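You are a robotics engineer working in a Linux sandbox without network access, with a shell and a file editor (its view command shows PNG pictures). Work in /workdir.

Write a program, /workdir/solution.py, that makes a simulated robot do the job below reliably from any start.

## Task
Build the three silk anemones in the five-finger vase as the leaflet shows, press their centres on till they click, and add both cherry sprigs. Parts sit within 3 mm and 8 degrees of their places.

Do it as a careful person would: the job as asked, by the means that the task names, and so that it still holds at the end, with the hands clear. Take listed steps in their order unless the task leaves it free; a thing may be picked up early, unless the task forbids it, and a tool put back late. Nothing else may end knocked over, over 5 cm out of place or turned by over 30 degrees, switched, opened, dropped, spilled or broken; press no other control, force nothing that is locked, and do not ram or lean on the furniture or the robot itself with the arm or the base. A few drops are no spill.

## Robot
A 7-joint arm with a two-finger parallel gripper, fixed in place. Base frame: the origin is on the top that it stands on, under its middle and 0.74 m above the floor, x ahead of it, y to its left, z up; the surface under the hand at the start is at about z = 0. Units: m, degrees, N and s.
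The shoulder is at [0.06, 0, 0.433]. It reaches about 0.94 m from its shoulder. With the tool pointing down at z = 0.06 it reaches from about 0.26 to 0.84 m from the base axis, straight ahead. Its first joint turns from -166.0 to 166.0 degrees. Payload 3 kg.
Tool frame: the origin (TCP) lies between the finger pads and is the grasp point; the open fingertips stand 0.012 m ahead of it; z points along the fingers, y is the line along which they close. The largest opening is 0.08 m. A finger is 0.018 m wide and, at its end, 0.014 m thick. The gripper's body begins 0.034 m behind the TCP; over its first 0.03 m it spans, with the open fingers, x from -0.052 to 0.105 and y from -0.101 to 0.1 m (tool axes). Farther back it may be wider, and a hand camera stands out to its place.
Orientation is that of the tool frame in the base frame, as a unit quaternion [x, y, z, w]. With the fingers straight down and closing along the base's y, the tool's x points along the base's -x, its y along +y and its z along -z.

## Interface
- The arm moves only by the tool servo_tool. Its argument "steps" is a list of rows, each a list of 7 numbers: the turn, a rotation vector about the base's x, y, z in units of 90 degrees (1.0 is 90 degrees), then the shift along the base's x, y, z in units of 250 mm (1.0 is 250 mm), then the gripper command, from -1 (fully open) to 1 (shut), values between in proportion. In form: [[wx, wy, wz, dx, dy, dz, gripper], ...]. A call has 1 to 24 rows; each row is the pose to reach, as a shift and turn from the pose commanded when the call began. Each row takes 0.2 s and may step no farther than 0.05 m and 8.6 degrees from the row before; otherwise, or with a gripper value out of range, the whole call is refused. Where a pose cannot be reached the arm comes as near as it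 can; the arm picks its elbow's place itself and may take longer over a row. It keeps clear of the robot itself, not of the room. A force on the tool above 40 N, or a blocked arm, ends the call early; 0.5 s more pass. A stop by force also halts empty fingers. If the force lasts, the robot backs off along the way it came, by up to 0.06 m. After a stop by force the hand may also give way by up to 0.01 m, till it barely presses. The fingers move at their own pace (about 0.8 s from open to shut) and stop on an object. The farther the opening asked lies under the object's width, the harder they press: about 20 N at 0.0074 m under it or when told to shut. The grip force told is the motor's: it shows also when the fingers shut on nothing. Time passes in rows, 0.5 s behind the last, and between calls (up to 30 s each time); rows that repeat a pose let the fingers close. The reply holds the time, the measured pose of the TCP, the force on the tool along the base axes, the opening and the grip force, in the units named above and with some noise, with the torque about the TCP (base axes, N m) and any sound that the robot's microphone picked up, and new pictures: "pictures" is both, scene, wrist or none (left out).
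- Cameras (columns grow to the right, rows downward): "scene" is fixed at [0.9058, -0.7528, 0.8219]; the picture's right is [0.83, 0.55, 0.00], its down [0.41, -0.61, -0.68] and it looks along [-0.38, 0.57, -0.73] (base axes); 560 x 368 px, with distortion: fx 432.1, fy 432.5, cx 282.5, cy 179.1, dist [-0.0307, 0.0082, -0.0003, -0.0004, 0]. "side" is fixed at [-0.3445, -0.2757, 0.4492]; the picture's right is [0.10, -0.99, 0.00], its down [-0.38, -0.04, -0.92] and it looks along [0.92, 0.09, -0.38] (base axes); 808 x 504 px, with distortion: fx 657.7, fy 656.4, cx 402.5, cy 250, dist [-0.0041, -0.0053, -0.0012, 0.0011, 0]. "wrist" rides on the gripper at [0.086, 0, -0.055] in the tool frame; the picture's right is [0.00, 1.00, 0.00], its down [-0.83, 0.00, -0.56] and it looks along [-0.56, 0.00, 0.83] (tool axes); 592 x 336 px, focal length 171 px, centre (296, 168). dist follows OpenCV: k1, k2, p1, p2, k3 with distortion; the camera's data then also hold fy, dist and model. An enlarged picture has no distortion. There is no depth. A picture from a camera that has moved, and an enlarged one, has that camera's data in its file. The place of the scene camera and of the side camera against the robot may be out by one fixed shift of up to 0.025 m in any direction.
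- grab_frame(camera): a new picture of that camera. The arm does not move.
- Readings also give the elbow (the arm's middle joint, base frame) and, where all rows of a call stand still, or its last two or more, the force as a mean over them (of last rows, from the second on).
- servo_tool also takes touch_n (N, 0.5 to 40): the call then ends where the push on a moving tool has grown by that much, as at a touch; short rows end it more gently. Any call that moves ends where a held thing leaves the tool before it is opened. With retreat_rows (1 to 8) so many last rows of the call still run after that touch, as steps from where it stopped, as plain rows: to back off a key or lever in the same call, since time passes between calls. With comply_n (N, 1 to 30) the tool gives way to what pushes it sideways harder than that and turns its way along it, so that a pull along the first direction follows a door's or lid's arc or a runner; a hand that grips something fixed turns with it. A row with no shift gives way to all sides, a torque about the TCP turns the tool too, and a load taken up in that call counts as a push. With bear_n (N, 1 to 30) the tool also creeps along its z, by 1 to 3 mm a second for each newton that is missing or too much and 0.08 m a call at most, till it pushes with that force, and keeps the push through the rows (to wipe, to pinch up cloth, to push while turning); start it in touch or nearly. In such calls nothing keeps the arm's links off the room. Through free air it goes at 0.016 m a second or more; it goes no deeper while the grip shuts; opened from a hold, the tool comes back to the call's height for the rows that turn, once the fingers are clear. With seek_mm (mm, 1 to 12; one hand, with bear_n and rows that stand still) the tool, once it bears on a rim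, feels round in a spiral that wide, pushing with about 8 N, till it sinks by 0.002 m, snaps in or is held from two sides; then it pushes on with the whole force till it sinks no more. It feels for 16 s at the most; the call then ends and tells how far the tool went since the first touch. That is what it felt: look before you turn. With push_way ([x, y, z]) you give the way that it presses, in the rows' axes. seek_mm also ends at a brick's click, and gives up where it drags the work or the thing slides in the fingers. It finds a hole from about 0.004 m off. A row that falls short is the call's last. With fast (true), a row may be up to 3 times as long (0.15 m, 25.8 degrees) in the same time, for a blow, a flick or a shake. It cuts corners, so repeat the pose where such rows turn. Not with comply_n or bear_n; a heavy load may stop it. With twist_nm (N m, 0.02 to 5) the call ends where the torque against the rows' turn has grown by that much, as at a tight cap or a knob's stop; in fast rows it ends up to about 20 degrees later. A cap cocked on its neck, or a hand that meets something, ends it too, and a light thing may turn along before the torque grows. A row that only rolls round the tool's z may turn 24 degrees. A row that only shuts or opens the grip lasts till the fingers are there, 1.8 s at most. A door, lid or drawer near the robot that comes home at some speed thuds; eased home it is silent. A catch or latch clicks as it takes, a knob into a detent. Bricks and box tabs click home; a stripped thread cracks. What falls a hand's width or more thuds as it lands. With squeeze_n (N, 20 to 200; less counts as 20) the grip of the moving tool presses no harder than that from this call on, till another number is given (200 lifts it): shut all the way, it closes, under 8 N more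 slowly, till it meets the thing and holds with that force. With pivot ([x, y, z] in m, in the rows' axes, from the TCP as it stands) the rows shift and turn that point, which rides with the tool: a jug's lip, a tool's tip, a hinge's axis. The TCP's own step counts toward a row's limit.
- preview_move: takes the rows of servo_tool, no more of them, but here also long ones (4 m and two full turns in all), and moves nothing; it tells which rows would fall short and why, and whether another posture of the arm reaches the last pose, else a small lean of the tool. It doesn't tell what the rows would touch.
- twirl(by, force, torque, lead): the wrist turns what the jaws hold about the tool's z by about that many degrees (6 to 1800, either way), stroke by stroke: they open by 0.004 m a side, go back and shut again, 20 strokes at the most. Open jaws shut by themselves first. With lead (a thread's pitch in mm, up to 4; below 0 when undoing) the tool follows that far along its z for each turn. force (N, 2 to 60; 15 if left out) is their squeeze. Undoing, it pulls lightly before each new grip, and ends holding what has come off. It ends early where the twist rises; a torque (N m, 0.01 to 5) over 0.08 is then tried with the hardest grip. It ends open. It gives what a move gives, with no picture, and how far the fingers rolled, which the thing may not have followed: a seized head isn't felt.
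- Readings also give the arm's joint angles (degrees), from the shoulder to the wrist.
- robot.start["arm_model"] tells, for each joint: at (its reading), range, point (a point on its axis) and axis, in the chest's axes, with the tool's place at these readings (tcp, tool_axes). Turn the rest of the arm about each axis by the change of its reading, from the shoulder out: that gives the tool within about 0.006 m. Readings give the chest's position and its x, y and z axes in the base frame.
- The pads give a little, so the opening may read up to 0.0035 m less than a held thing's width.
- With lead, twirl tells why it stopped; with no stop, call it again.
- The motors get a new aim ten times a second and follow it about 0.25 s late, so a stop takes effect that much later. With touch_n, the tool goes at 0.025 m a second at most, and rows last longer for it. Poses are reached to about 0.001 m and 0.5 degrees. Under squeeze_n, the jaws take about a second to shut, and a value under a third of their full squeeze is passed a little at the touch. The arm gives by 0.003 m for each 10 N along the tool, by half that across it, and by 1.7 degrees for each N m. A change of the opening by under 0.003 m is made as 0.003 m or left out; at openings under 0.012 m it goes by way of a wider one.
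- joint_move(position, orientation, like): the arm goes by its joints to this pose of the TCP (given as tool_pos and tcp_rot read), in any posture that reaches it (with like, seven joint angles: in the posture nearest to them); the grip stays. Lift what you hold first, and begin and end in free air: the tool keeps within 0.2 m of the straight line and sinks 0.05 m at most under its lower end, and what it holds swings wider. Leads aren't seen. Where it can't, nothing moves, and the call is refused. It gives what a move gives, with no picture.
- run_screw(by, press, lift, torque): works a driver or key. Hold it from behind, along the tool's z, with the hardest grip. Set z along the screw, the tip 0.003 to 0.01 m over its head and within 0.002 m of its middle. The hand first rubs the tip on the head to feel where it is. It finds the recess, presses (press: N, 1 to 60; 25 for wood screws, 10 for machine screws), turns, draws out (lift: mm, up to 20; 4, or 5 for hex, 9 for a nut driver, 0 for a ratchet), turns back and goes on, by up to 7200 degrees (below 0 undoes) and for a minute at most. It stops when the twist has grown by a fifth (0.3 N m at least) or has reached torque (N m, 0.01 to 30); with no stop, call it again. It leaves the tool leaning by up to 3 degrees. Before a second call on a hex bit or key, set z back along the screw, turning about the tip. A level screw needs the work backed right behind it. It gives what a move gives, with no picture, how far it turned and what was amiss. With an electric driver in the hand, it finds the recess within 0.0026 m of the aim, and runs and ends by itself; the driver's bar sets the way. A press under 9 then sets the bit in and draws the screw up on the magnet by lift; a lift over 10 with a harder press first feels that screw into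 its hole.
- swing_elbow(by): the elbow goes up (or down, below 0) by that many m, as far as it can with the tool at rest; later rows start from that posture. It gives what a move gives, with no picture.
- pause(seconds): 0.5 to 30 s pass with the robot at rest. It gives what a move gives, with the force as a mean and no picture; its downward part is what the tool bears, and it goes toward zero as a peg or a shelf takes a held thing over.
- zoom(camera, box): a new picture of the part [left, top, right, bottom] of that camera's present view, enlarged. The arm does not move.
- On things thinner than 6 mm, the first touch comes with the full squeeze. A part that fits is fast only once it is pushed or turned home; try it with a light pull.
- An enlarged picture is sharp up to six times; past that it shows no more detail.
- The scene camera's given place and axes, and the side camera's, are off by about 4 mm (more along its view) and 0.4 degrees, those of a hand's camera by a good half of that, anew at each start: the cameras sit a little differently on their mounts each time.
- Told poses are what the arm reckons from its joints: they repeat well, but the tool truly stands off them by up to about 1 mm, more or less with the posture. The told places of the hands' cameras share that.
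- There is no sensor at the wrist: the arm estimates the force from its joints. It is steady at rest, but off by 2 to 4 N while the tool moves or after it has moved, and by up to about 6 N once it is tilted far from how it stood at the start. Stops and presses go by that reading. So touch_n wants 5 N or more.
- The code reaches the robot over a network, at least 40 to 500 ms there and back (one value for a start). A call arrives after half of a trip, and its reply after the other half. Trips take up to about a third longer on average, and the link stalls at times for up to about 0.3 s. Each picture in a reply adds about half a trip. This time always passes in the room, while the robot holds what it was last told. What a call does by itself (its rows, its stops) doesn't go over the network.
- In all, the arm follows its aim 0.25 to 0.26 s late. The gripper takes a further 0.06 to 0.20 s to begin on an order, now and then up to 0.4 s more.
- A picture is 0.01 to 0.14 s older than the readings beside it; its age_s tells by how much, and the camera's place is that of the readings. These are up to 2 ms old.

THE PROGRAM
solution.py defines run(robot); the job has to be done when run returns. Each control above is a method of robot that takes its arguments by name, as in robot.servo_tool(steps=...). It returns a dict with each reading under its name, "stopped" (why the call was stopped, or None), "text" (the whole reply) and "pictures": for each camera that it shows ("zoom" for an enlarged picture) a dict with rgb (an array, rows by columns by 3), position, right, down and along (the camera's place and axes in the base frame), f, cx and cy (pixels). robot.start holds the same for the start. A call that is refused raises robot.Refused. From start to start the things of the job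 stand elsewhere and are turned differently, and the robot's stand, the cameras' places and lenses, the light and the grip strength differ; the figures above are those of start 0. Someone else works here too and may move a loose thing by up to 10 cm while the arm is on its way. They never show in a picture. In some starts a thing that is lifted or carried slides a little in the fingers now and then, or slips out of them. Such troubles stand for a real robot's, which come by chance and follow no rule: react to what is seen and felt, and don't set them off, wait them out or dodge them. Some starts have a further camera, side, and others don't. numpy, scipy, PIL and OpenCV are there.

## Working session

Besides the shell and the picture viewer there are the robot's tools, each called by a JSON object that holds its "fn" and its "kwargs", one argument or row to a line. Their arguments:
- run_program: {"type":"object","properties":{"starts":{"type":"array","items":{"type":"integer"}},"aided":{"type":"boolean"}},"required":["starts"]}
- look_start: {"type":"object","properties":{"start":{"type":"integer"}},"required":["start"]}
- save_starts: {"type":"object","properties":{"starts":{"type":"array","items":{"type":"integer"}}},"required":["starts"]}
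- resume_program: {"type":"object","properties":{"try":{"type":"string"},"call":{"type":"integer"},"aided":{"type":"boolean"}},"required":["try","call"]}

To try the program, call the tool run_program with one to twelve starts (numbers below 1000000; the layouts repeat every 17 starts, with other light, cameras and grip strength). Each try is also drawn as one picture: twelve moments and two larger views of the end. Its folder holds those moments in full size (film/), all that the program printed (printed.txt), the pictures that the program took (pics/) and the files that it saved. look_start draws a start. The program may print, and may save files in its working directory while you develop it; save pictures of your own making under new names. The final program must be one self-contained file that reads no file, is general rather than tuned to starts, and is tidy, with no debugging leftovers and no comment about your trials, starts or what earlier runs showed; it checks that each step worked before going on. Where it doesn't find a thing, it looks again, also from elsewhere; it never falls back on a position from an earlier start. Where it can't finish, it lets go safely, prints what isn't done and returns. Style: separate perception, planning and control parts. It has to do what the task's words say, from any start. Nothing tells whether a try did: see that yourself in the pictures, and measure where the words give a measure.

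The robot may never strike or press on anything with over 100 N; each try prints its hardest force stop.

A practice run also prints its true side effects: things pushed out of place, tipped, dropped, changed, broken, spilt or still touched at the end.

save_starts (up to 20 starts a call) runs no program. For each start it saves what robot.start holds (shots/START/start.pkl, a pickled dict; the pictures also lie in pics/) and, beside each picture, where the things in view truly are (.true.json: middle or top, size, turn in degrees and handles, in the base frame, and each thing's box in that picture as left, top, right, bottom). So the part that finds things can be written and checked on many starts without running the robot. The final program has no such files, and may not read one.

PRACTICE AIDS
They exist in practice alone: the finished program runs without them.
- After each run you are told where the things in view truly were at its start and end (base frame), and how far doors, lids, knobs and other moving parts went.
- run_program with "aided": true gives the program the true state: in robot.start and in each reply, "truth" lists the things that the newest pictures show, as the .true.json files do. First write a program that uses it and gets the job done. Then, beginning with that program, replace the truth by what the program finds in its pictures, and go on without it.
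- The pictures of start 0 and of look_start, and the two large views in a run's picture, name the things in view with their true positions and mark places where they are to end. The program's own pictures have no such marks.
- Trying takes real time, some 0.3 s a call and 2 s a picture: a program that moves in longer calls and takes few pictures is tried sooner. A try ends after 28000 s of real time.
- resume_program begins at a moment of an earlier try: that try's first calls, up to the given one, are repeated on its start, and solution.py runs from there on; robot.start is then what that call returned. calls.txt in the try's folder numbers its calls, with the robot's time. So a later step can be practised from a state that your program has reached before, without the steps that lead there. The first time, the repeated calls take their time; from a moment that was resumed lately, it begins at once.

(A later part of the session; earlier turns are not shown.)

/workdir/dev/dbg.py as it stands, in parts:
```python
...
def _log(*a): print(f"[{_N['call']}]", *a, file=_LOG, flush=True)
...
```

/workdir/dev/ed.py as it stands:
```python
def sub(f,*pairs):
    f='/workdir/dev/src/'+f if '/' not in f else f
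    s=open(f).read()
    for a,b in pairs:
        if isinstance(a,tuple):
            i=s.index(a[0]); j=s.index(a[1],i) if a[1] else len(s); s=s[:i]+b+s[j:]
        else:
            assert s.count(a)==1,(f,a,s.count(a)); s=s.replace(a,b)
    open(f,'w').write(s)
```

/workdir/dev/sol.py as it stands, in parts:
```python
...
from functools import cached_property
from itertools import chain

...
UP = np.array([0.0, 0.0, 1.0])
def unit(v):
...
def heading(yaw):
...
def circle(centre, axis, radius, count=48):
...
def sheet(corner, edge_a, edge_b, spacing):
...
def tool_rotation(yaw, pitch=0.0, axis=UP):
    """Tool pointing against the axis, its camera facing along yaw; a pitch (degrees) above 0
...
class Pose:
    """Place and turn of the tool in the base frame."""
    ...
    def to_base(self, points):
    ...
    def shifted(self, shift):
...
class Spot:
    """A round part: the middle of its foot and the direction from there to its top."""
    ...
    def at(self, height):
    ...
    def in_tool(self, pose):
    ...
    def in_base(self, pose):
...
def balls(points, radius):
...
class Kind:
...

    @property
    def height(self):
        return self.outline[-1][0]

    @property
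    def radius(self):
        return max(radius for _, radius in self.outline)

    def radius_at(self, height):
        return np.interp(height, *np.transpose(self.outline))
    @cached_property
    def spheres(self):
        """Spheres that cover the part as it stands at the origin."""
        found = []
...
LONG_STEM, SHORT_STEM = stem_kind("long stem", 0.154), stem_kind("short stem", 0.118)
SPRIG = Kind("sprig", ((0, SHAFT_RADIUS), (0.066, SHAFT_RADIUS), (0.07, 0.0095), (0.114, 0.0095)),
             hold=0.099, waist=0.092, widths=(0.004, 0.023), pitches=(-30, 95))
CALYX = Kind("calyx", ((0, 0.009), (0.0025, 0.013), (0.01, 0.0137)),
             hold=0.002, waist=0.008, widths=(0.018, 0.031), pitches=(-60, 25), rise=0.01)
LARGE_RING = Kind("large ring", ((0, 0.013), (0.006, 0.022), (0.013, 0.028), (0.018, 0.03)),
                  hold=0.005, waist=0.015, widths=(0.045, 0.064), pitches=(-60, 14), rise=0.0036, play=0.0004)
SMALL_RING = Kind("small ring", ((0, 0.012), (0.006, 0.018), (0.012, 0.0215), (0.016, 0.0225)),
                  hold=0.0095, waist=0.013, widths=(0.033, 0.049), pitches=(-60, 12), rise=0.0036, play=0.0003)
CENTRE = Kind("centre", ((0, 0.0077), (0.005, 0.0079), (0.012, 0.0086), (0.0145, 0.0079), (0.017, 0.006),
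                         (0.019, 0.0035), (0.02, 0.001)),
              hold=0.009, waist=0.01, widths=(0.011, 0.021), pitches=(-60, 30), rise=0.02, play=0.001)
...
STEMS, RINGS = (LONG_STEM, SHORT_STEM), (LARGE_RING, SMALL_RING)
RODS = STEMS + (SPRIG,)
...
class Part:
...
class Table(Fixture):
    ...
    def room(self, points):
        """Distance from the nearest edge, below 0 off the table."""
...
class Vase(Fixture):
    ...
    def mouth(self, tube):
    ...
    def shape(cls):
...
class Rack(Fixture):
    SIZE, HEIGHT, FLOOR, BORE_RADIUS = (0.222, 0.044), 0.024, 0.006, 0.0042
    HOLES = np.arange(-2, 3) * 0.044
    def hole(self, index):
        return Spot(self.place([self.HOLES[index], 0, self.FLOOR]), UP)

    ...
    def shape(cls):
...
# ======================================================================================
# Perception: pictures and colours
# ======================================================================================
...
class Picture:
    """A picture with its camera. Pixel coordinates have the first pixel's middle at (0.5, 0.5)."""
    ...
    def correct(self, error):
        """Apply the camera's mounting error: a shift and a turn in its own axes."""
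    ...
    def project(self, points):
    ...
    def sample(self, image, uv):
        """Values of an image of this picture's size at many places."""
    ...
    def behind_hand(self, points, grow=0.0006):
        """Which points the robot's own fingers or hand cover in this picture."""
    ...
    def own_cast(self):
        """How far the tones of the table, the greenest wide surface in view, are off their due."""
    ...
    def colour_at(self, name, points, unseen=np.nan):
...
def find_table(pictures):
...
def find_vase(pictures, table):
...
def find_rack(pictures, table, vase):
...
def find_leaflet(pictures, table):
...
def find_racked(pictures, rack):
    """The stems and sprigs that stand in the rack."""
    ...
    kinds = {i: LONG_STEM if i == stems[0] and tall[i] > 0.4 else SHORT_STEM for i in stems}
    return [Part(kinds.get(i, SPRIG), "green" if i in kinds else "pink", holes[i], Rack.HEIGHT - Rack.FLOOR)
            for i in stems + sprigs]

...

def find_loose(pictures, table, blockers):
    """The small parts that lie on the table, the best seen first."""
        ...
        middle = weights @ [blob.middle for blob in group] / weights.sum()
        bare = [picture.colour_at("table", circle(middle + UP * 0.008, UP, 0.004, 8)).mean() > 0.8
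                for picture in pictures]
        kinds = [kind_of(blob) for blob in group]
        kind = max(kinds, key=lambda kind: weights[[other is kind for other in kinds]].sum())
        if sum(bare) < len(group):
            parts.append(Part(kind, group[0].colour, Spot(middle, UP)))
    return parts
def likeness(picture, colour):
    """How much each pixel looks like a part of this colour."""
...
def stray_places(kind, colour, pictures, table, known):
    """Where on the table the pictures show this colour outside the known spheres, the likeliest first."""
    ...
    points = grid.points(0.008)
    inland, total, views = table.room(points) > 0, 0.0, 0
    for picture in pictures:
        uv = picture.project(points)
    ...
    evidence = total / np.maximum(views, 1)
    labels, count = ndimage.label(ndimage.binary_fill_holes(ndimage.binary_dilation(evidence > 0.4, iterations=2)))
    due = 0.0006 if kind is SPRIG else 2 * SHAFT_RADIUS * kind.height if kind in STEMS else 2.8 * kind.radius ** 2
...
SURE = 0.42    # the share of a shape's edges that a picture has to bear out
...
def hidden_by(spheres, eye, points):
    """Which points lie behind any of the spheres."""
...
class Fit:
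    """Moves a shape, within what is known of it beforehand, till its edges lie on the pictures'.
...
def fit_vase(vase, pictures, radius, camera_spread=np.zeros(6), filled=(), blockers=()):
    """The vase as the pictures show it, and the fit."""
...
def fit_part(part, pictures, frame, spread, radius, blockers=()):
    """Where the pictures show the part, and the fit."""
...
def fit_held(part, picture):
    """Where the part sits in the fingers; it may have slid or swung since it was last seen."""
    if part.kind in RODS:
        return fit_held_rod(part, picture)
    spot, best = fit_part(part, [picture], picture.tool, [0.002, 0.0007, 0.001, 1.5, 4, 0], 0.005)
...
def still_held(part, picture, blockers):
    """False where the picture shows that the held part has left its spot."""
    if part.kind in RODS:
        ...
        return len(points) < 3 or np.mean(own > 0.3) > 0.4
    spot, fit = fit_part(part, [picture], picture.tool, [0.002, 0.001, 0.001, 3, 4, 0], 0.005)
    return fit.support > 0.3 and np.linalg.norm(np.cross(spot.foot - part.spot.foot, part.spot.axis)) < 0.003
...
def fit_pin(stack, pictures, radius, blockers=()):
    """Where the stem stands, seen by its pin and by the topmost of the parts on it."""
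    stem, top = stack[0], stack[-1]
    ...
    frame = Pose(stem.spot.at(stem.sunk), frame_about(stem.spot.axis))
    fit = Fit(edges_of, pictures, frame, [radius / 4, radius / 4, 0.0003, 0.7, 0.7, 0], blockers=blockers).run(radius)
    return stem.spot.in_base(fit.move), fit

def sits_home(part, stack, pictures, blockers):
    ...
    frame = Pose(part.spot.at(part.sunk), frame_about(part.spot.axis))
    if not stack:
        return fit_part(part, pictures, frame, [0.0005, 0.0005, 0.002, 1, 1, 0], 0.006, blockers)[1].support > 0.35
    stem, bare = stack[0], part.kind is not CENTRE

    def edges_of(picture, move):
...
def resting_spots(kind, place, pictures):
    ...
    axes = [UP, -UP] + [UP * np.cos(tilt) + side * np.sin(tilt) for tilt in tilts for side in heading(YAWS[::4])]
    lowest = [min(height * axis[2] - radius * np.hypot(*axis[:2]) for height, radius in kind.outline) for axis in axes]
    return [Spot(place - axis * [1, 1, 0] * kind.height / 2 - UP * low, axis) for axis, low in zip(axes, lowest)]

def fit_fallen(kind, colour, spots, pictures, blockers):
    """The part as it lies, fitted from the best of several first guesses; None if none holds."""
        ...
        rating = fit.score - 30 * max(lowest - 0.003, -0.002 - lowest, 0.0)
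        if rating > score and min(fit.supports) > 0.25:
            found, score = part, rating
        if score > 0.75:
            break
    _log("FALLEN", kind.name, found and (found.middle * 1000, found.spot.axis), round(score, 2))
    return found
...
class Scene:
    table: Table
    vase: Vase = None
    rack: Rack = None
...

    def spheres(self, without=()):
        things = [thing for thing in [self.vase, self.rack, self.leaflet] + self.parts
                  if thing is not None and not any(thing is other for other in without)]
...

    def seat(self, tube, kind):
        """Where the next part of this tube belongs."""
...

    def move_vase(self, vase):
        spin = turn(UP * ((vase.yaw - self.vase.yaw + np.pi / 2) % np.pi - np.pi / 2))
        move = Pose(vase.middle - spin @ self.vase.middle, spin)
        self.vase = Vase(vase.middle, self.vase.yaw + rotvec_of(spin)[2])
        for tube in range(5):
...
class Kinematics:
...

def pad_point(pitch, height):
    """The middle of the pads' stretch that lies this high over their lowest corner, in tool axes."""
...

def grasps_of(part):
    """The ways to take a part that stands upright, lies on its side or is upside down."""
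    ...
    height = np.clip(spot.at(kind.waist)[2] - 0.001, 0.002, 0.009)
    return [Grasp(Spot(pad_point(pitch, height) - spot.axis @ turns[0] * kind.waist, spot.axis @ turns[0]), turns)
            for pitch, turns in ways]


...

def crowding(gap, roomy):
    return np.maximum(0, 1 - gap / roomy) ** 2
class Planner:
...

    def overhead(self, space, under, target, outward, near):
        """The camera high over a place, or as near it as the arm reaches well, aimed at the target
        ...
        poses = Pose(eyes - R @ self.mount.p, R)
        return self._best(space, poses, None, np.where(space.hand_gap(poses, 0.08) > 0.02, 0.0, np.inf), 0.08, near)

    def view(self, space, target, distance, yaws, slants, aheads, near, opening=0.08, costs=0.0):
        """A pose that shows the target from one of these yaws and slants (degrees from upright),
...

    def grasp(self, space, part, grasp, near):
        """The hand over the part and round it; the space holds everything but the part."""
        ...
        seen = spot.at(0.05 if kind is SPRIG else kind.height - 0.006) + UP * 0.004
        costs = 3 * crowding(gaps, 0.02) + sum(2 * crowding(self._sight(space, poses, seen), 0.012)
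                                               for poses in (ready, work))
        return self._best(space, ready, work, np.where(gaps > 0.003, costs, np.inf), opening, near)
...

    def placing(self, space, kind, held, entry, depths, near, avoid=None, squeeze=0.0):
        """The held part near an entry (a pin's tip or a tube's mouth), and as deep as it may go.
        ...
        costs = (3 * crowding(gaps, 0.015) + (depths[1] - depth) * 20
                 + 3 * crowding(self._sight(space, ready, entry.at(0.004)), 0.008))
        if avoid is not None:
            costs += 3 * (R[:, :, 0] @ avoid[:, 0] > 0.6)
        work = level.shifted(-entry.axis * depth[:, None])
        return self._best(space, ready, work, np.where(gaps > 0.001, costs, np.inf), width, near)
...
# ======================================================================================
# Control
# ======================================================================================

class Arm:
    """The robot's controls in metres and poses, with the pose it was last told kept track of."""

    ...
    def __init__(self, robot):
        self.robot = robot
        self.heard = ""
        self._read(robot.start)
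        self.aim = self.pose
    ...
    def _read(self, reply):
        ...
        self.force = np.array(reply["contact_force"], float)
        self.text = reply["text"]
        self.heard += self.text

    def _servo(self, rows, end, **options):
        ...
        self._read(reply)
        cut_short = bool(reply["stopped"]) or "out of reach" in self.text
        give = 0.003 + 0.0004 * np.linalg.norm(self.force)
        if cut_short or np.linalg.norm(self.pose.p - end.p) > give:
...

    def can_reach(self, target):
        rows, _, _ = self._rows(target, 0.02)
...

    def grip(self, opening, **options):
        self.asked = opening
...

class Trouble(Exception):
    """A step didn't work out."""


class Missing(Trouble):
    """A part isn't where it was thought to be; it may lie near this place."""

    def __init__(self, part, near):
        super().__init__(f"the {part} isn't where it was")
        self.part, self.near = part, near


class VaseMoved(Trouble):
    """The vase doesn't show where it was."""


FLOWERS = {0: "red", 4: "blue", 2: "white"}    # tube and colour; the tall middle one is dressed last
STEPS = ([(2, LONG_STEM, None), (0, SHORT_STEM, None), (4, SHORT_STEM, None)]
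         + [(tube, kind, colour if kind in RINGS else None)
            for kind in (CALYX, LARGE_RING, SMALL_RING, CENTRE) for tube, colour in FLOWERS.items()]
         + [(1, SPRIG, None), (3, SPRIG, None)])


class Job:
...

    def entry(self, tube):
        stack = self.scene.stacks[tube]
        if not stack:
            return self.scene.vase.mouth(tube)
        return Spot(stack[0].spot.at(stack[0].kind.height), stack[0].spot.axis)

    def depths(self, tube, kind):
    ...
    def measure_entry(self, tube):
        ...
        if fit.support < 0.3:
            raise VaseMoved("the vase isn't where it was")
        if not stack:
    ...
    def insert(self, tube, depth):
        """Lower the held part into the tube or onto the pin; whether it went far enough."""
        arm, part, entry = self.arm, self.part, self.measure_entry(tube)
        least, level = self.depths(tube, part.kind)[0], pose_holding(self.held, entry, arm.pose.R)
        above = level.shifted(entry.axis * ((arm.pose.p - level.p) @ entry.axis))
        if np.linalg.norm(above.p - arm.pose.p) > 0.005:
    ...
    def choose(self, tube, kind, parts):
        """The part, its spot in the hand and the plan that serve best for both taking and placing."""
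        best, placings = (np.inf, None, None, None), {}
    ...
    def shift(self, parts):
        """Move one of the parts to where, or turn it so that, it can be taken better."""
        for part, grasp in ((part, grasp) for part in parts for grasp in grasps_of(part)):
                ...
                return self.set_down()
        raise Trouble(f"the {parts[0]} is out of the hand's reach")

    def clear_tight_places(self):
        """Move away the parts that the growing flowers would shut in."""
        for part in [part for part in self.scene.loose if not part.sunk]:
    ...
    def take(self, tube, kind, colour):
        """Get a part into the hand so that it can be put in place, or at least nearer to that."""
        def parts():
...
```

View /workdir/dev/m.png

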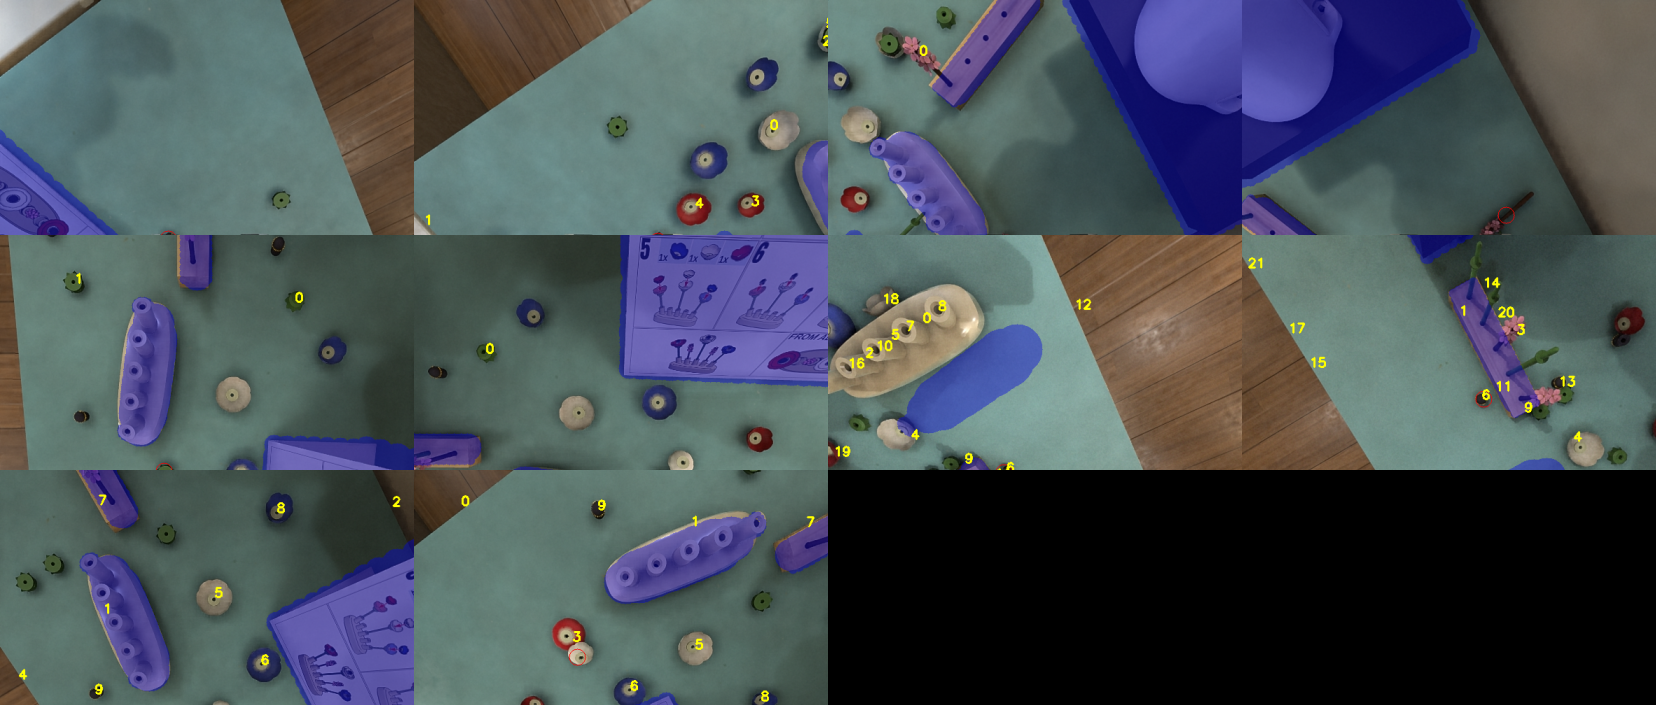

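```bash
cd /workdir/dev; cp src/50_task.py old_task.py.txt; cat > src/42_mover.py <<'E'


class Mover:
    """Takes the hand, with what it holds, through the known scene."""

    def __init__(self, robot, scene):
        self.arm, self.kin, self.scene = Arm(robot), Kinematics(robot.start), scene
        self.planner = Planner(self.kin, self.arm.mount)
        self.part = self.held = None     # what the fingers hold, and its spot in tool axes

    @property
    def load(self):
        return None if self.part is None else Load(self.part.kind, self.held)

    def space(self, without=()):
        return Space(self.kin, self.scene.spheres(without), self.scene.walls())

    def unknown_space(self):
        """Before the room is known: high over the table, and inside each long edge that may have a wall."""
        table = self.scene.table
        walls = [(table.share(0, side) - side * table.across * 0.02, -side * table.across) for side in (1, -1)]
        walls = [wall for wall in walls
                 if Space(self.kin, robot_stand(), [wall]).gap(self.arm.q[None], Arm.FULL_OPENING)[0] > -0.06]
        lid = sheet(table.share(-1, -1) + UP * 0.2, *(2 * Table.HALF[:, None] * [table.along, table.across]), 0.08)
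        lid = lid[np.linalg.norm((lid - self.kin.shoulder)[:, :2], axis=1) > 0.2]
        return Space(self.kin, np.vstack([robot_stand(), balls(lid, 0.06)]), walls)

    def check_hold(self):
        if self.part is not None and (self.arm.slipped or self.arm.opening < self.part.kind.widths[0]):
            self.arm.grip(0.0)
            if self.arm.opening < self.part.kind.widths[0]:
                part, near = self.part, self.held.in_base(self.arm.pose).foot
                self.part = self.held = None
                raise Missing(part, near)

    def let_go(self):
        """Open the fingers gently, and no farther than the part needs."""
        width, kind = self.arm.opening, self.part.kind
        self.part = self.held = None
        self.arm.grip(width + 0.004)
        self.arm.grip(max(width + 0.008, 2 * kind.radius + 0.006))

    def rise(self, height):
        self.arm.line(self.arm.aim.shifted(UP * max(height - self.arm.aim.p[2], 0.0)), rest=0)

    def reach(self, plan, space=None):
        """Go to the plan's pose in free air; whether there was a way."""
        way = plan and find_way(space or self.space(), self.arm.opening, self.load, self.arm.q, plan.q)
        return bool(way) and all(self._hop(q) for q in way)

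    def travel(self, plan):
        if not self.reach(plan):
            raise Trouble("no free way for the arm")

    def _hop(self, q, splits=3):
        """One straight move of the joints; in halves where the arm won't take it whole."""
        arm, pose = self.arm, self.kin.forward(q)
        arrived = arm.joint_move(pose, q)
        if arrived is None and splits:
            return self._hop((arm.q + q) / 2, splits - 1) and self._hop(q, splits - 1)
        if arrived is None:
            arrived = arm.line(pose)
        self.check_hold()
        return arrived
E
cat > src/46_lookout.py <<'E'


# ======================================================================================
# Control: looking
# ======================================================================================

class Lookout:
    """Takes the hand's camera to where things can be seen, and keeps the scene up to date."""

    def __init__(self, mover):
        self.mover, self.arm, self.planner, self.scene = mover, mover.arm, mover.planner, mover.scene
        self.overviews = 0

    def look_at(self, part, margin):
        kind, spot = part.kind, part.spot
        return self.arm.look(np.vstack([circle(spot.at(height), spot.axis, kind.radius + margin, 8)
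                                        for height in (part.sunk - margin / 2, kind.height + margin / 2)]))

    def from_sides(self, target, distance, shot, count=2, slants=(25, 15, 35), yaws=YAWS[::2], costs=0.0):
        """Pictures of the target, each from another side."""
        space, pictures, costs = self.mover.space(), [], np.zeros(len(yaws)) + costs
        for _ in range(count + 1):
            plan = len(pictures) < count and self.planner.view(space, target, distance, yaws, slants, self.arm.q,
                                                               self.mover.load, costs)
            if not plan:
                break
            if self.mover.reach(plan, space):
                pictures.append(shot())
            costs += 20 * np.maximum(heading(yaws) @ unit(plan.ready.R[:, 0] * [-1, -1, 0]) - 0.3, 0)
        return pictures

    # ---- the table as a whole ----

    def overview(self):
        """Pictures of the whole table from high above, from other places than the last time."""
        table, arm, pictures = self.scene.table, self.arm, []
        if self.scene.known:
            space = self.mover.space()
        else:
            self.mover.rise(0.33)
            space = self.mover.unknown_space()
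        outward = np.sign(table.along @ (table.middle - self.mover.kin.shoulder))
        under = ((0.5, 0.3), (0.7, 0.5), (0.35, 0.1))[self.overviews % 3]
        self.overviews += 1
        for place in np.array([(0, 1), (1, 1), (1, -1), (0, -1), (-1, -1), (-1, 1)]) * outward:
            target = table.share(*(place * [0.6, 0.5]))
            plan = self.planner.overhead(space, table.share(*(place * under)), target, table.along * outward,
                                         arm.q, self.mover.load)
            if self.mover.reach(plan, space):
                pictures.append(arm.look_ahead(target))
        if not pictures:
            raise Trouble("the arm can't get above the table")
        return pictures

    def survey(self, first_pictures):
        """Find the table and all that stands on it."""
        scene, arm = self.scene, self.arm
        scene.table = find_table(first_pictures) or find_table(arm.look_from_afar())
        if scene.table is None:
            raise Trouble("the table isn't to be seen")
        for _ in range(4):
            pictures = self.overview()
            arm.cast = np.median([picture.own_cast() for picture in pictures], 0)
            scene.table = find_table(pictures) or scene.table
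            self.note_fixtures(pictures)
            if scene.known and self.locate_vase(calibrate=True):
                break
        else:
            raise Trouble("the vase, the rack and the leaflet aren't all to be seen")
        self.note_fixtures([picture.correct(arm.camera_error) for picture in pictures], keep_vase=True)
        scene.loose = find_loose(pictures, scene.table, scene.spheres(scene.loose))
        self.look_at_rack()

    def note_fixtures(self, pictures, keep_vase=False):
        scene = self.scene
        scene.leaflet = find_leaflet(pictures, scene.table) or scene.leaflet
        vase = None if keep_vase else find_vase(pictures, scene.table)
        if vase is not None:
            scene.move_vase(vase)
        rack = find_rack(pictures, scene.table, scene.vase)
        if rack is not None and (scene.rack is None or rack.apart(scene.rack) > 0.012):
            scene.loose = [part for part in scene.loose if not part.sunk] + [
                Part(LONG_STEM, "", rack.hole(index), Rack.DEPTH) for index in range(len(Rack.HOLES))]
        scene.rack = rack or scene.rack

    def look_again(self):
        """A new overview; whatever has moved is noted anew or forgotten. Returns its pictures."""
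        scene = self.scene
        pictures = self.overview()
        vase = find_vase(pictures, scene.table)
        moved = vase is not None and vase.apart(scene.vase) > 0.012
        self.note_fixtures(pictures, keep_vase=not moved)
        scene.loose = [part for part in scene.loose if not shows_gone(part, pictures)]
        if moved:
            self.locate_vase()
        return pictures

    def locate_vase(self, calibrate=False):
        """Measure the vase from several sides, and with it how the hand's camera sits; whether all views agree."""
        scene, arm, vase = self.scene, self.arm, self.scene.vase
        turns = np.radians(np.arange(0, 360, 15))
        pictures = self.from_sides(vase.mouth(2).foot, 0.15 if calibrate else 0.27,
                                   lambda: arm.look(vase.spheres()[-70:, :3]), 4 if calibrate else 2, (35, 25, 15),
                                   vase.yaw + np.pi / 4 + turns, 0.5 * np.abs(np.sin(2 * turns)))
        if not pictures:
            return False
        vase, fit = fit_vase(vase, pictures, 0.012, np.array([0.003] * 3 + [0.3] * 3) * calibrate,
                             [tube for tube, stack in enumerate(scene.stacks) if stack],
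                             scene.spheres([vase] + [part for part in scene.loose if not part.colour]))
        if min(fit.supports) < 0.35:
            return False
        arm.camera_error = fit.camera_error
        scene.move_vase(vase)
        return True

    def look_at_rack(self):
        """Note anew what stands in the rack."""
        scene, rack = self.scene, self.scene.rack
        corners = rack.place([(along, 0, height) for along in (-0.11, 0.11) for height in (0.0, 0.17)])
        turns = np.radians([side + turn_ for side in (90, 270) for turn_ in (0, -20, 20, -40, 40)])
        pictures = self.from_sides(corners.mean(0), 0.27, lambda: self.arm.look(corners), 1, (40, 30),
                                   rack.yaw + turns, np.abs(np.cos(turns)))
        if pictures:
            scene.loose = [part for part in scene.loose if not part.sunk] + find_racked(pictures, rack)

    # ---- a part that has gone astray ----

    def find(self, kind, colour, near=None):
        """Look for one more such part: in the rack, round a place, then all over the table."""
        scene, arm, tried = self.scene, self.arm, []
        count = len(scene.stock(kind, colour))
        looks = [self.look_again, self.look_again]
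        if near is not None:
            near = near * [1, 1, 0]
            looks.insert(0, lambda: self.from_sides(near, 0.33, lambda: arm.look_ahead(near), slants=(10, 20, 30)))
        for look in looks:
            if kind in RODS:
                self.look_at_rack()
            if len(scene.stock(kind, colour)) > count:
                return True
            places = stray_places(kind, colour, look(), scene.table, scene.spheres())
            for place in [place for place in places
                          if all(np.linalg.norm(place - other) > 0.008 for other in tried)][:3]:
                tried.append(place)
                if self.examine(kind, colour, place):
                    return True
        return False

    def examine(self, kind, colour, place):
        """Look closely at a place; whether a part lies there that wasn't known."""
        scene, target = self.scene, place + UP * 0.008
        distance, size = (0.24, 0.1) if kind in RODS else (0.19, kind.radius + 0.02)
        pictures = self.from_sides(target, distance, lambda: self.arm.look(circle(target, UP, size, 8)))
        part = pictures and fit_fallen(kind, colour, resting_spots(kind, place, pictures), pictures, scene.spheres())
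        if not part or any(np.linalg.norm(part.middle - other.middle) < 0.008 for other in scene.stock(kind, colour)):
            return False
        scene.loose.append(part)
        return True

    # ---- close looks from where the hand is ----

    def measure(self, part, radius):
        """Look at a part that rests on the table or in the rack."""
        picture, upright = self.look_at(part, radius), part.spot.axis[2] > 0.9
        lean, spin = 1.5 if part.sunk else 0.0, 0.0 if upright else 4.0
        frame = Pose(part.spot.at(part.sunk) if upright else part.middle, np.eye(3))
        spot, fit = fit_part(part, [picture], frame, [radius / 2, radius / 2, 0.0002, lean, lean, spin], radius,
                             self.scene.spheres([part]))
        if fit.support >= (SURE if upright else 0.3) and fit.visible > 0.1:
            part.spot = spot
        elif not (blossoms_show(picture, part.spot) if part.kind is SPRIG else radius < 0.005 and fit.support > 0.25):
            raise Missing(part, part.middle)

    def measure_held(self):
        """Look at the held part: how far it has moved in the fingers, None if it can't be made out."""
        mover, part, before = self.mover, self.mover.part, self.mover.held
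        part.spot, part.sunk = before.in_base(self.arm.pose), 0.0
        spot, fit = fit_held(part, self.look_at(part, 0.008))
        if fit.support < (0.3 if part.kind in RODS else SURE):
            return None
        part.spot, mover.held = spot, spot.in_tool(self.arm.pose)
        return np.linalg.norm(mover.held.foot - before.foot) + 0.03 * np.linalg.norm(mover.held.axis - before.axis)

    def measure_entry(self, tube):
        """Look at the mouth or the pin that the held part goes to; None if it doesn't show there."""
        scene, stack, entry = self.scene, self.scene.stacks[tube], self.scene.entry(tube)
        blockers = np.vstack([scene.spheres(stack + [scene.vase]), self.mover.part.spheres()])
        if not stack:
            spot, fit = fit_mouth(entry, [self.arm.look(circle(entry.foot, entry.axis, 0.025, 8))], 0.005, blockers)
            return spot if fit.support > 0.3 else None
        picture = self.arm.look(np.vstack([circle(entry.at(z), entry.axis, 0.018, 8) for z in (0.004, -0.035)]))
        fit = fit_pin(stack, [picture], 0.005, blockers)
        if fit.support <= 0.3:
            return None
        scene.move_stack(tube, fit.move)
        return scene.entry(tube)

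    def still_holds(self, tube, depth):
        """Whether the held part, this deep under its entry, is still where it was in the fingers."""
        scene, part = self.scene, self.mover.part
        shown = replace(part, spot=self.mover.held.in_base(self.arm.pose), sunk=max(depth, 0.0) * (part.kind in RODS))
        picture = self.look_at(shown, 0.025 if part.kind in RODS else 0.008)
        return still_held(shown, picture, scene.spheres(scene.stacks[tube] + [scene.vase]))

    def sees_home(self, tube, part, from_sides=False):
        """Whether the part shows at its seat, from where the hand is or from two other sides."""
        scene, stack = self.scene, self.scene.stacks[tube]
        if from_sides:
            pictures = self.from_sides(part.spot.at(part.kind.height), 0.14, lambda: self.look_at(part, 0.01))
        else:
            pictures = [self.look_at(part, 0.01)]
        return bool(pictures) and sits_home(part, stack, pictures, scene.spheres(stack + [scene.vase]))
E
cat > src/50_task.py <<'E'


# ======================================================================================
# The job
# ======================================================================================

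@dataclass(frozen=True)
class Step:
    tube: int
    kind: Kind
    colour: str

    def __str__(self):
        return f"{Part(self.kind, self.colour, None)} for tube {self.tube + 1}"


FLOWERS = {0: "red", 4: "blue", 2: "white"}    # tube and colour; the tall middle one is dressed last
STEPS = ([Step(2, LONG_STEM, "green"), Step(0, SHORT_STEM, "green"), Step(4, SHORT_STEM, "green")]
         + [Step(tube, kind, colour or petals)
            for kind, colour in ((CALYX, "green"), (LARGE_RING, None), (SMALL_RING, None), (CENTRE, "dark"))
            for tube, petals in FLOWERS.items()]
         + [Step(1, SPRIG, "pink"), Step(3, SPRIG, "pink")])


class Job:
    ATTEMPTS = 12

    def __init__(self, robot):
        self.first_pictures = [Picture(data) for data in robot.start["pictures"].values()]
        self.scene = Scene()
        self.mover = Mover(robot, self.scene)
        self.arm, self.planner, self.lookout = self.mover.arm, self.mover.planner, Lookout(self.mover)
        self.todo = list(STEPS)
        self.failed_grasps, self.failed_placings = [], []    # the tool's rotations that didn't work in this step

    # ---- picking up ----

    def restock(self, kind, colour, near=None):
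        """Find the parts of this sort that are still needed but not known."""
        needed = sum(step.kind is kind and step.colour == colour and not self.placed(step) for step in self.todo)
        for _ in range(needed):
            if len(self.scene.stock(kind, colour)) >= needed or not self.lookout.find(kind, colour, near):
                break

    def plan_grasp(self, part, grasp):
        return self.planner.grasp(self.mover.space([part]), part, grasp, self.arm.q, self.failed_grasps)

    def choose(self, step, parts):
        """The part, its spot in the hand and the plan that serve best for both taking and placing."""
        best, placings = (np.inf, None, None, None), {}
        for part, grasp in sorted(((part, grasp) for part in parts for grasp in grasps_of(part)),
                                  key=lambda option: abs(pitch_of(option[1].held))):
            pitch = round(pitch_of(grasp.held))
            cost = abs(pitch) * 0.05
            if cost >= best[0] or not step.kind.pitches[0] <= pitch <= step.kind.pitches[1]:
                continue
            if pitch not in placings:
                placings[pitch] = self.plan_placing(step.tube, step.kind, grasp.held)
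            cost += placings[pitch].cost if placings[pitch] else np.inf
            plan = cost < best[0] and self.plan_grasp(part, grasp)
            if plan and cost + plan.cost < best[0]:
                best = (cost + plan.cost, part, grasp.held, plan)
        return best[1:]

    def pick(self, part, held, plan):
        arm, mover, kind = self.arm, self.mover, part.kind
        self.failed_grasps.append(plan.work.R)
        arm.grip(open_width(kind))
        mover.travel(plan)
        self.lookout.measure(part, 0.012)
        back = plan.ready.p - plan.work.p
        grasp = pose_holding(held, part.spot, plan.work.R)
        arm.line(grasp.shifted(back * 0.6), rest=0)
        try:
            if not arm.line(grasp, touch_n=8):
                raise Missing(part, part.middle)
            self.lookout.measure(part, 0.004)
            arm.settle(pose_holding(held, part.spot, plan.work.R))
            arm.grip(0.0)
            if not kind.widths[0] < arm.opening < kind.widths[1]:
                arm.grip(open_width(kind))
                raise Missing(part, part.middle)
            mover.part, mover.held = part, part.spot.in_tool(arm.pose)
            self.scene.loose.remove(part)
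            self.failed_grasps.pop()
        finally:
            arm.line(arm.aim.shifted(back), step=0.01)
        mover.check_hold()

    def set_down(self):
        """Leave the held part on a free place of the table; returns that place."""
        arm, mover, kind = self.arm, self.mover, self.mover.part.kind
        plan = self.planner.setting_down(mover.space(), self.scene.table, kind, mover.held, arm.q)
        mover.travel(plan)
        arm.line(plan.work, touch_n=6)
        place = mover.held.in_base(arm.pose).at(kind.height / 2)
        mover.let_go()
        arm.grip(open_width(kind))
        arm.line(plan.ready)
        return place

    def shift(self, parts):
        """Move one of the parts to where, or turn it so that, it can be taken better."""
        for part, grasp in ((part, grasp) for ways in (grasps_of, edge_grasps_of)
                            for part in parts for grasp in ways(part)):
            plan = self.plan_grasp(part, grasp)
            if plan:
                self.pick(part, grasp.held, plan)
                return self.restock(part.kind, part.colour, self.set_down())
        raise Trouble(f"the {parts[0]} is out of the hand's reach")

    def clear_tight_places(self):
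        """Move away the parts that the growing flowers would shut in."""
        for part in [part for part in self.scene.loose if not part.sunk]:
            later = replace(self.scene, loose=[], stacks=[[] for _ in self.scene.stacks])
            for step in STEPS[:max(i for i, step in enumerate(STEPS) if step.kind is part.kind)]:
                later.stacks[step.tube].append(Part(step.kind, step.colour, later.seat(step.tube, step.kind)))
            space = Space(self.mover.kin, later.spheres(), later.walls())
            if not any(self.planner.grasp(space, part, grasp, self.arm.q) for grasp in grasps_of(part)):
                try:
                    self.shift([part])
                except Trouble as trouble:
                    self.mend(trouble)

    def take(self, step):
        """Get a part into the hand so that it can be put in place, or at least nearer to that."""
        if not self.scene.stock(step.kind, step.colour):
            self.restock(step.kind, step.colour)
        parts = self.scene.stock(step.kind, step.colour)
        if not parts:
            raise Lost("it isn't to be seen")
        part, held, plan = self.choose(step, parts)
        if plan:
            self.pick(part, held, plan)
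        else:
            self.shift(parts)

    # ---- putting in place ----

    def placed(self, step):
        return any(part.kind is step.kind for part in self.scene.stacks[step.tube])

    def plan_placing(self, tube, kind, held, squeeze=0.0):
        scene, entry = self.scene, self.scene.entry(tube)
        home = (entry.foot - scene.seat(tube, kind).foot) @ entry.axis
        return self.planner.placing(self.mover.space(scene.stacks[tube][:1]), kind, held, entry,
                                    (least_depth(kind), home), self.arm.q, self.failed_placings, squeeze)

    def bring(self, tube):
        """Carry the held part over its place; the depth that it may go to, None if it can't be made out."""
        mover = self.mover
        for _ in range(4):
            plan, entry = self.plan_placing(tube, mover.part.kind, mover.held, 0.003), self.scene.entry(tube)
            if plan is None:
                raise Trouble(f"no way to put the {mover.part} in place")
            depth = (entry.foot - plan.work.to_base(mover.held.foot)) @ entry.axis
            mover.travel(plan)
            moved = self.lookout.measure_held()
            if moved is None or moved < 0.004:
                return None if moved is None else depth
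        return None

    def insert(self, tube, entry, depth, wary):
        """Lower the held part into the tube or onto the pin; whether it went far enough.

        When wary, the hand looks at the part on the way and backs out if it has moved in the fingers.
        """
        arm, mover, least = self.arm, self.mover, least_depth(self.mover.part.kind)

        def reached():
            mover.check_hold()
            return (entry.foot - arm.pose.to_base(mover.held.foot)) @ entry.axis

        def sound():
            return not wary or self.lookout.still_holds(tube, reached())
        level = pose_holding(mover.held, entry, arm.pose.R)
        above = level.shifted(entry.axis * ((arm.pose.p - level.p) @ entry.axis))
        near = level.shifted(entry.axis * 0.003)
        arm.line(above, rest=0)
        if not arm.line(near, step=0.005, touch_n=8):
            if reached() < -0.004 and arm.touched:
                mover.held = Spot(mover.held.at(reached()), mover.held.axis)
        elif arm.settle(near) and sound():
            bottom = arm.aim.shifted(-entry.axis * (0.003 + depth))
            for _ in range(2):
                arm.line(bottom, step=0.004, touch_n=8)
                if not least < reached() < depth - 0.003:
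                    break
            _log("DEPTH", mover.part, tube, round(reached() * 1000, 1), round(depth * 1000, 1))
            if reached() > least - 0.0015 and sound():
                return True
        arm.line(above)
        mover.check_hold()
        return False

    def seated(self, step):
        """The step's part as it would sit home."""
        sunk = Vase.DEPTH - Vase.FUNNEL_DEPTH if step.kind in RODS else 0.0
        return Part(step.kind, step.colour, self.scene.seat(step.tube, step.kind), sunk)

    def release(self, step):
        """Let the part drop home and draw back; False if it has stayed in the fingers."""
        arm, mover, part, held = self.arm, self.mover, self.seated(step), self.mover.held
        mover.let_go()
        while arm.asked < open_width(step.kind) - 0.003 and not self.lookout.sees_home(step.tube, part):
            arm.grip(arm.asked + 0.004)
        arm.line(arm.aim.shifted(part.spot.axis * HOVER), step=0.015)
        if self.lookout.sees_home(step.tube, part):
            self.scene.stacks[step.tube].append(part)
            return True
        arm.grip(0.0)
        if arm.opening < step.kind.widths[0]:
            raise Missing(part, part.spot.foot)
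        mover.part, mover.held = part, held
        return False

    def place(self, step):
        unseen = 0
        for attempt in range(6):
            depth = self.bring(step.tube)
            entry = None if depth is None else self.lookout.measure_entry(step.tube)
            if entry and self.insert(step.tube, entry, depth, attempt < 4) and self.release(step):
                return
            self.failed_placings.append(self.arm.pose.R)
            unseen += depth is not None and entry is None
            if unseen == 2:
                raise VaseMoved("the vase isn't where it was")
        raise Trouble(f"the {self.mover.part} doesn't go on")

    def press(self, tube):
        """Press the centre on till it clicks."""
        arm, stack = self.arm, self.scene.stacks[tube]
        centre, axis = stack[-1], stack[-1].spot.axis
        arm.grip(0.0)
        plan = self.planner.pressing(self.mover.space([stack[0], centre]),
                                     Spot(centre.spot.at(CENTRE.height), axis), arm.q)
        self.mover.travel(plan)
        arm.line(plan.work.shifted(axis * 0.008))
        for force in (12, 16, 20, 25):
            arm.line(plan.work.shifted(-axis * 0.012), step=0.003, touch_n=force)
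            _log("PRESS", force, ((arm.pose.p - plan.work.p) @ axis * 1000).round(2))
            if arm.clicked:
                break
        arm.line(plan.ready)
        if not arm.clicked:
            raise Missing(stack.pop(), centre.spot.foot)

    # ---- the order of the work ----

    def mend(self, trouble, step=None):
        """Bring the scene and the hand into a state from which the work can go on."""
        scene, part = self.scene, self.mover.part
        if isinstance(trouble, VaseMoved):
            self.lookout.look_again()
        elif part is not None:
            self.restock(part.kind, part.colour, self.set_down())
        elif isinstance(trouble, Missing):
            if trouble.part in scene.loose:
                scene.loose.remove(trouble.part)
            elif step and np.linalg.norm((trouble.near - scene.entry(step.tube).foot)[:2]) < 0.06:
                part = self.seated(step)
                scene.stacks[step.tube].append(part)
                if not self.lookout.sees_home(step.tube, part, from_sides=True):
                    scene.stacks[step.tube].pop()
            self.restock(trouble.part.kind, trouble.part.colour, trouble.near)

    def do_step(self, step):
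        """Returns None when the step is done, else what kept it from being done."""
        trouble, self.failed_grasps, self.failed_placings, self.arm.clicked = None, [], [], False
        for _ in range(self.ATTEMPTS):
            try:
                if trouble:
                    self.mend(trouble, step)
                    trouble = None
                if not self.placed(step) and self.mover.part is None:
                    self.take(step)
                if self.mover.part is not None:
                    self.place(step)
                if self.placed(step):
                    if step.kind is CENTRE and not self.arm.clicked:
                        self.press(step.tube)
                    return None
            except Lost as lost:
                return lost
            except Trouble as new:
                trouble = new
        return trouble or Trouble("it can't be taken so that it would go on")

    def empty_hand(self):
        """Put down whatever the hand still holds: on a free place, else gently on what lies under it."""
        arm = self.arm
        try:
            if self.mover.part is not None:
                self.set_down()
        except Trouble:
            if self.mover.part is not None:
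                start = arm.aim
                arm.line(start.shifted(UP * (0.02 - start.p[2])), touch_n=6)
                self.mover.let_go()
                arm.line(start)

    def prepare(self):
        self.lookout.survey(self.first_pictures)
        try:
            for step in STEPS:
                self.restock(step.kind, step.colour)
            self.clear_tight_places()
        except Trouble:
            self.empty_hand()

    def run(self):
        try:
            self.prepare()
        except Trouble as trouble:
            return print(f"Nothing is done: {trouble}.")
        spoilt = set()
        for step in STEPS:
            trouble = "the part under it is lacking" if step.tube in spoilt else self.do_step(step)
            self.todo.remove(step)
            if trouble:
                spoilt.add(step.tube)
                self.empty_hand()
                print(f"Not done: the {step}: {trouble}.")
        self.mover.rise(0.3)
        if not spoilt:
            print("Done: three anemones and two sprigs stand in the vase.")


def run(robot):
    Job(robot).run()
E
python3 - <<'E'
from ed import sub
sub('40_control.py',('''class Arm:
''','''class Trouble(Exception):
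    """A step didn't work out."""


class Missing(Trouble):
    """A part isn't where it was thought to be; it may lie near this place."""

    def __init__(self, part, near):
        super().__init__(f"the {part} isn't where it should be")
        self.part, self.near = part, near


class Lost(Trouble):
    """A part wasn't found anywhere."""


class VaseMoved(Trouble):
    """The vase doesn't show where it was."""


class Arm:
'''),('''        self.heard = ""
''','''        self.clicked = self.touched = False
'''),('''        self.text = reply["text"]
        self.heard += self.text
''','''        self.slipped = "left the tool" in reply["text"]
        self.clicked |= "snap" in reply["text"]
'''),('''        cut_short = bool(reply["stopped"]) or "out of reach" in self.text
''','''        self.touched = bool(reply["stopped"]) and not self.slipped
        cut_short = bool(reply["stopped"]) or "out of reach" in reply["text"]
'''),(("    def can_reach","    def grip"),""),("# Control\n","# Control: moving\n"))
sub('15_things.py',('''    def spheres(self):
        local = self.shape()''','''    def apart(self, other):
        """How far the ends of the two lie apart, either way round."""
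        ends = np.array([(-0.1, 0, 0), (0.1, 0, 0)])
        return min(np.linalg.norm(self.place(ends) - other.place(way), axis=1).max() for way in (ends, -ends))

    def spheres(self):
        local = self.shape()'''),("    SIZE, HEIGHT, FLOOR, BORE_RADIUS = (0.222, 0.044), 0.024, 0.006, 0.0042","    SIZE, HEIGHT, DEPTH, BORE_RADIUS = (0.222, 0.044), 0.024, 0.018, 0.0042"),
("self.HOLES[index], 0, self.FLOOR]","self.HOLES[index], 0, self.HEIGHT - self.DEPTH]"))
sub('22_survey.py',("holes[i], Rack.HEIGHT - Rack.FLOOR)\n            for i in","holes[i], Rack.DEPTH)\n            for i in"),
('''        bare = [picture.colour_at("table", circle(middle + UP * 0.008, UP, 0.004, 8)).mean() > 0.8
                for picture in pictures]
''',''),("        if sum(bare) < len(group):\n","        if bare_views(pictures, middle + UP * 0.008) < len(group):\n"),
('''def find_loose(''','''def bare_views(pictures, point):
    """How many of the pictures show nothing but the table at this point."""
    return sum(picture.colour_at("table", circle(point, UP, 0.004, 8)).mean() > 0.8 for picture in pictures)


def shows_gone(part, pictures):
    return part.kind not in RODS and bare_views(pictures, part.middle) > 1


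def find_loose('''),
("ndimage.label(ndimage.binary_fill_holes(ndimage.binary_dilation(evidence > 0.4, iterations=2)))","ndimage.label(ndimage.binary_dilation(evidence > 0.4, iterations=2))"),
("    inland, total, views = table.room(points) > 0, 0.0, 0\n","    inland, total, views = table.room(points) > 0.004, np.zeros(points.shape[:2]), 0\n"))
sub('26_parts.py',('''    fit = Fit(edges_of, pictures, frame, [radius / 4, radius / 4, 0.0003, 0.7, 0.7, 0], blockers=blockers).run(radius)
    return stem.spot.in_base(fit.move), fit''','''    return Fit(edges_of, pictures, frame, [radius / 4, radius / 4, 0.0003, 0.7, 0.7, 0], blockers=blockers).run(radius)'''),
('"""Where the stem stands, seen by its pin and by the topmost of the parts on it."""','"""Fit the stem by its pin and by the topmost of the parts on it."""'),
(("    if part.kind in RODS:\n        points = part.spot.at(part.sunk + np","    spot, fit = fit_part(part, [picture], picture.tool, [0.002, 0.001"),'''    def shown(low, high):
        points = part.spot.at(part.sunk + np.linspace(low, high, 6))
        points = points[~picture.behind_hand(points, 0.0015) & ~hidden_by(blockers, picture.eye, points)]
        own = sum(picture.colour_at(name, points) for name in (("bark", "pink"), ("green",))[part.kind in STEMS])
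        own = own[np.isfinite(own)]
        return np.mean(own > 0.4) if len(own) > 2 else 0.5
    if part.kind in RODS:
        _log("SHOWN", shown(0.002, 0.012), shown(-0.026, -0.017))
        return shown(0.002, 0.012) >= 0.5 >= shown(-0.026, -0.017)
'''),
('''"""False where the picture shows that the held part has left its spot."""''','''"""False where the picture shows that the held part has left its spot: a rod has to end where it should."""'''),
("    stem, bare = stack[0], part.kind is not CENTRE\n","    stem, bare = stack[0], part.kind is not CENTRE\n"),
("    if not stack:\n        return fit_part(part, pictures","    if part.kind in STEMS:\n        return fit_part(part, pictures"),
(("    lowest = [min(height * axis[2]","def fit_fallen"),'''    return [resting(kind, place, axis) for axis in axes]


def resting(kind, middle, axis):
    """The spot at which the part lies on the table with its middle over a place."""
    lowest = min(height * axis[2] - radius * np.hypot(*axis[:2]) for height, radius in kind.outline)
    return Spot((middle - axis * kind.height / 2) * [1, 1, 0] - UP * lowest, axis)


def petals_match(ring, pictures):
    """Whether petals of the ring's colour reach as far as its rim, and no farther."""
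    def share(grow):
        rim = circle(ring.spot.at(ring.kind.height - 0.002), ring.spot.axis, ring.kind.radius + grow, 24)
        return np.mean([picture.sample(likeness(picture, ring.colour), picture.project(rim)) for picture in pictures])
    return share(-0.005) > 0.45 > share(0.004)


'''),
("        if rating > score and min(fit.supports) > 0.25:\n","        if rating > score and min(fit.supports) > 0.25 and (kind not in RINGS or petals_match(part, pictures)):\n"),
('''    _log("FALLEN"''','''    if found and kind not in RODS and found.spheres()[:, 2].min() < 0.003:
        axis = found.spot.axis
        found.spot = resting(kind, found.middle, UP * np.sign(axis[2]) if abs(axis[2]) > 0.985 else axis)
    _log("FALLEN"'''),
("    table: Table\n","    table: Table = None\n"),
('''    def spheres(self, without=()):
        things''','''    @property
    def known(self):
        return all(thing is not None for thing in (self.vase, self.rack, self.leaflet))

    def stock(self, kind, colour):
        return [part for part in self.loose if part.kind is kind and part.colour == colour]

    def spheres(self, without=()):
        things'''),
('''    def seat(self, tube, kind):''','''    def entry(self, tube):
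        """What the next part of this tube goes to first: the mouth, or the tip of the stem's pin."""
        stack = self.stacks[tube]
        return Spot(stack[0].spot.at(stack[0].kind.height), stack[0].spot.axis) if stack else self.vase.mouth(tube)

    def seat(self, tube, kind):'''),
('''    def move_vase(self, vase):
''','''    def move_vase(self, vase):
        """The vase is the same either way round; it keeps the nearer of the two headings."""
        self.vase = self.vase or vase
'''))
sub('34_plans.py',(("def pad_point","def grasps_of"),'''def pad_stretch(pitch, height):
    """The two ends of the pads' stretch that lies this high over their lowest corner, in tool axes."""
    pad = sheet(np.array([-0.009, 0, -0.009]), [0.018, 0, 0], [0, 0, 0.021], 0.0005)
    above = pad @ up_in_tool(pitch)
    stretch = pad[np.abs(above - above.min() - height) < 0.0004]
    return stretch[[stretch[:, 0].argmin(), stretch[:, 0].argmax()]]


'''),("    return [Grasp(Spot(pad_point(pitch, height) - spot.axis @ turns[0] * kind.waist, spot.axis @ turns[0]), turns)\n            for pitch, turns in ways]\n",
'''    return [Grasp(Spot(pad_stretch(pitch, height).mean(0) - spot.axis @ turns[0] * kind.waist, spot.axis @ turns[0]),
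                  turns) for pitch, turns in ways]


def edge_grasps_of(part):
    """Ways to take a standing part with the very edges of the pads; only good for moving it on the table."""
    kind, found = part.kind, []
    if part.spot.axis[2] > 0.9:
        for beyond, pitch in product((-0.002, 0.12 * kind.radius, 0.25 * kind.radius), (0, -20, 20, -35, -48, -54)):
            ends, up = pad_stretch(pitch, 0.005), up_in_tool(pitch)
            found += [Grasp(Spot(end + unit(end - other) * beyond - up * kind.waist, up), tool_rotation(YAWS, pitch))
                      for end, other in (ends, ends[::-1])]
    return found
'''),
('''def crowding(''','''def least_depth(kind):
    """How far the part's foot has to be under its entry before it may be let go."""
    return 0.012 if kind in RODS else 0.0038 if kind is CENTRE else 0.006


def repeats(turns, failed):
    """How many of the failed rotations each of these is like."""
    return sum((np.sum(turns * other, (1, 2)) > 2.4 for other in failed), np.zeros(len(turns)))


def crowding('''),
("def overhead(self, space, under, target, outward, near):","def overhead(self, space, under, target, outward, near, load):"),
("        return self._best(space, poses, None, np.where(space.hand_gap(poses, 0.08) > 0.02, 0.0, np.inf), 0.08, near)",
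 "        costs = np.where(space.hand_gap(poses, 0.08, load) > 0.02, 0.0, np.inf)\n        return self._best(space, poses, None, costs, 0.08, near)"),
(("    def view(self","    def grasp("),'''    def view(self, space, target, distance, yaws, slants, near, load, costs):
        """A pose that shows the target from one of these yaws, each at its cost, and slants (degrees from upright)."""
        aheads = (35, 25, 45)     # of the line of sight, against the tool's axis
        yaw, slant, ahead = (a.ravel() for a in np.meshgrid(yaws, slants, aheads, indexing="ij"))
        R = tool_rotation(yaw, slant - ahead)
        eyes = target + distance * (UP * np.cos(np.radians(slant))[:, None]
                                    - heading(yaw) * np.sin(np.radians(slant))[:, None])
        poses = Pose(eyes - R @ self.mount.p, R)
        sight = np.array([space.sight_gap(eye[None], eye + 0.8 * (target - eye))[0] for eye in eyes])
        costs = (np.repeat(costs, len(slants) * len(aheads)) + 2 * crowding(sight, 0.02)
                 + 0.01 * (np.abs(slant - slants[0]) + np.abs(ahead - aheads[0])))
        return self._best(space, poses, None, np.where(space.hand_gap(poses, 0.08, load) > 0.02, costs, np.inf),
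                          0.08, near)

'''),
("def grasp(self, space, part, grasp, near):","def grasp(self, space, part, grasp, near, failed=()):"),
("""        costs = 3 * crowding(gaps, 0.02) + sum(2 * crowding(self._sight(space, poses, seen), 0.012)
                                               for poses in (ready, work))""","""        costs = 3 * crowding(gaps, 0.02) + 2 * repeats(R, failed) + sum(
            2 * crowding(self._sight(space, poses, seen), 0.012) for poses in (ready, work))"""),
("depths, near, avoid=None, squeeze=0.0):","depths, near, failed, squeeze):"),
("""                 + 3 * crowding(self._sight(space, ready, entry.at(0.004)), 0.008))
        if avoid is not None:
            costs += 3 * (R[:, :, 0] @ avoid[:, 0] > 0.6)
""","""                 + 3 * crowding(self._sight(space, ready, entry.at(0.004)), 0.008)
                 + crowding(self._sight(space, level, entry.at(0.004)), 0.008) + 3 * repeats(R, failed))
"""))
sub('00_head.py',("import chain","import chain, product"))
E
./build.sh; python3 -m pyflakes sol.py 2>/dev/null | head; grep -n "least_squares\|sliding_window_view\|dijkstra" sol.py | head; grep -h "heard" ../runs/023_start19/log.txt | head -3;  grep -h "left the tool" ../runs/02*/log.txt | head -3
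```

```text
8:from numpy.lib.stride_tricks import sliding_window_view
10:from scipy.optimize import least_squares, minimize
11:from scipy.sparse.csgraph import dijkstra
1576:            cost, before = dijkstra(length, indices=0, return_predecessors=True)
[363]    ~ heard: snap | stopped in row 5: TOUCH F [ 0.3 -0.2  2.4]
[391]    ~ heard: snap | stopped in row 5: TOUCH F [ 0.6  0.8 -1.1]
[422]    ~ heard: snap | stopped in row 6: TOUCH F [-0.3  0.3 -0.6]
[194]    ~ stopped in row 6: the held thing left the tool; the commanded pose is now the measured one F [-0.2 -0.6 -1.9]
```

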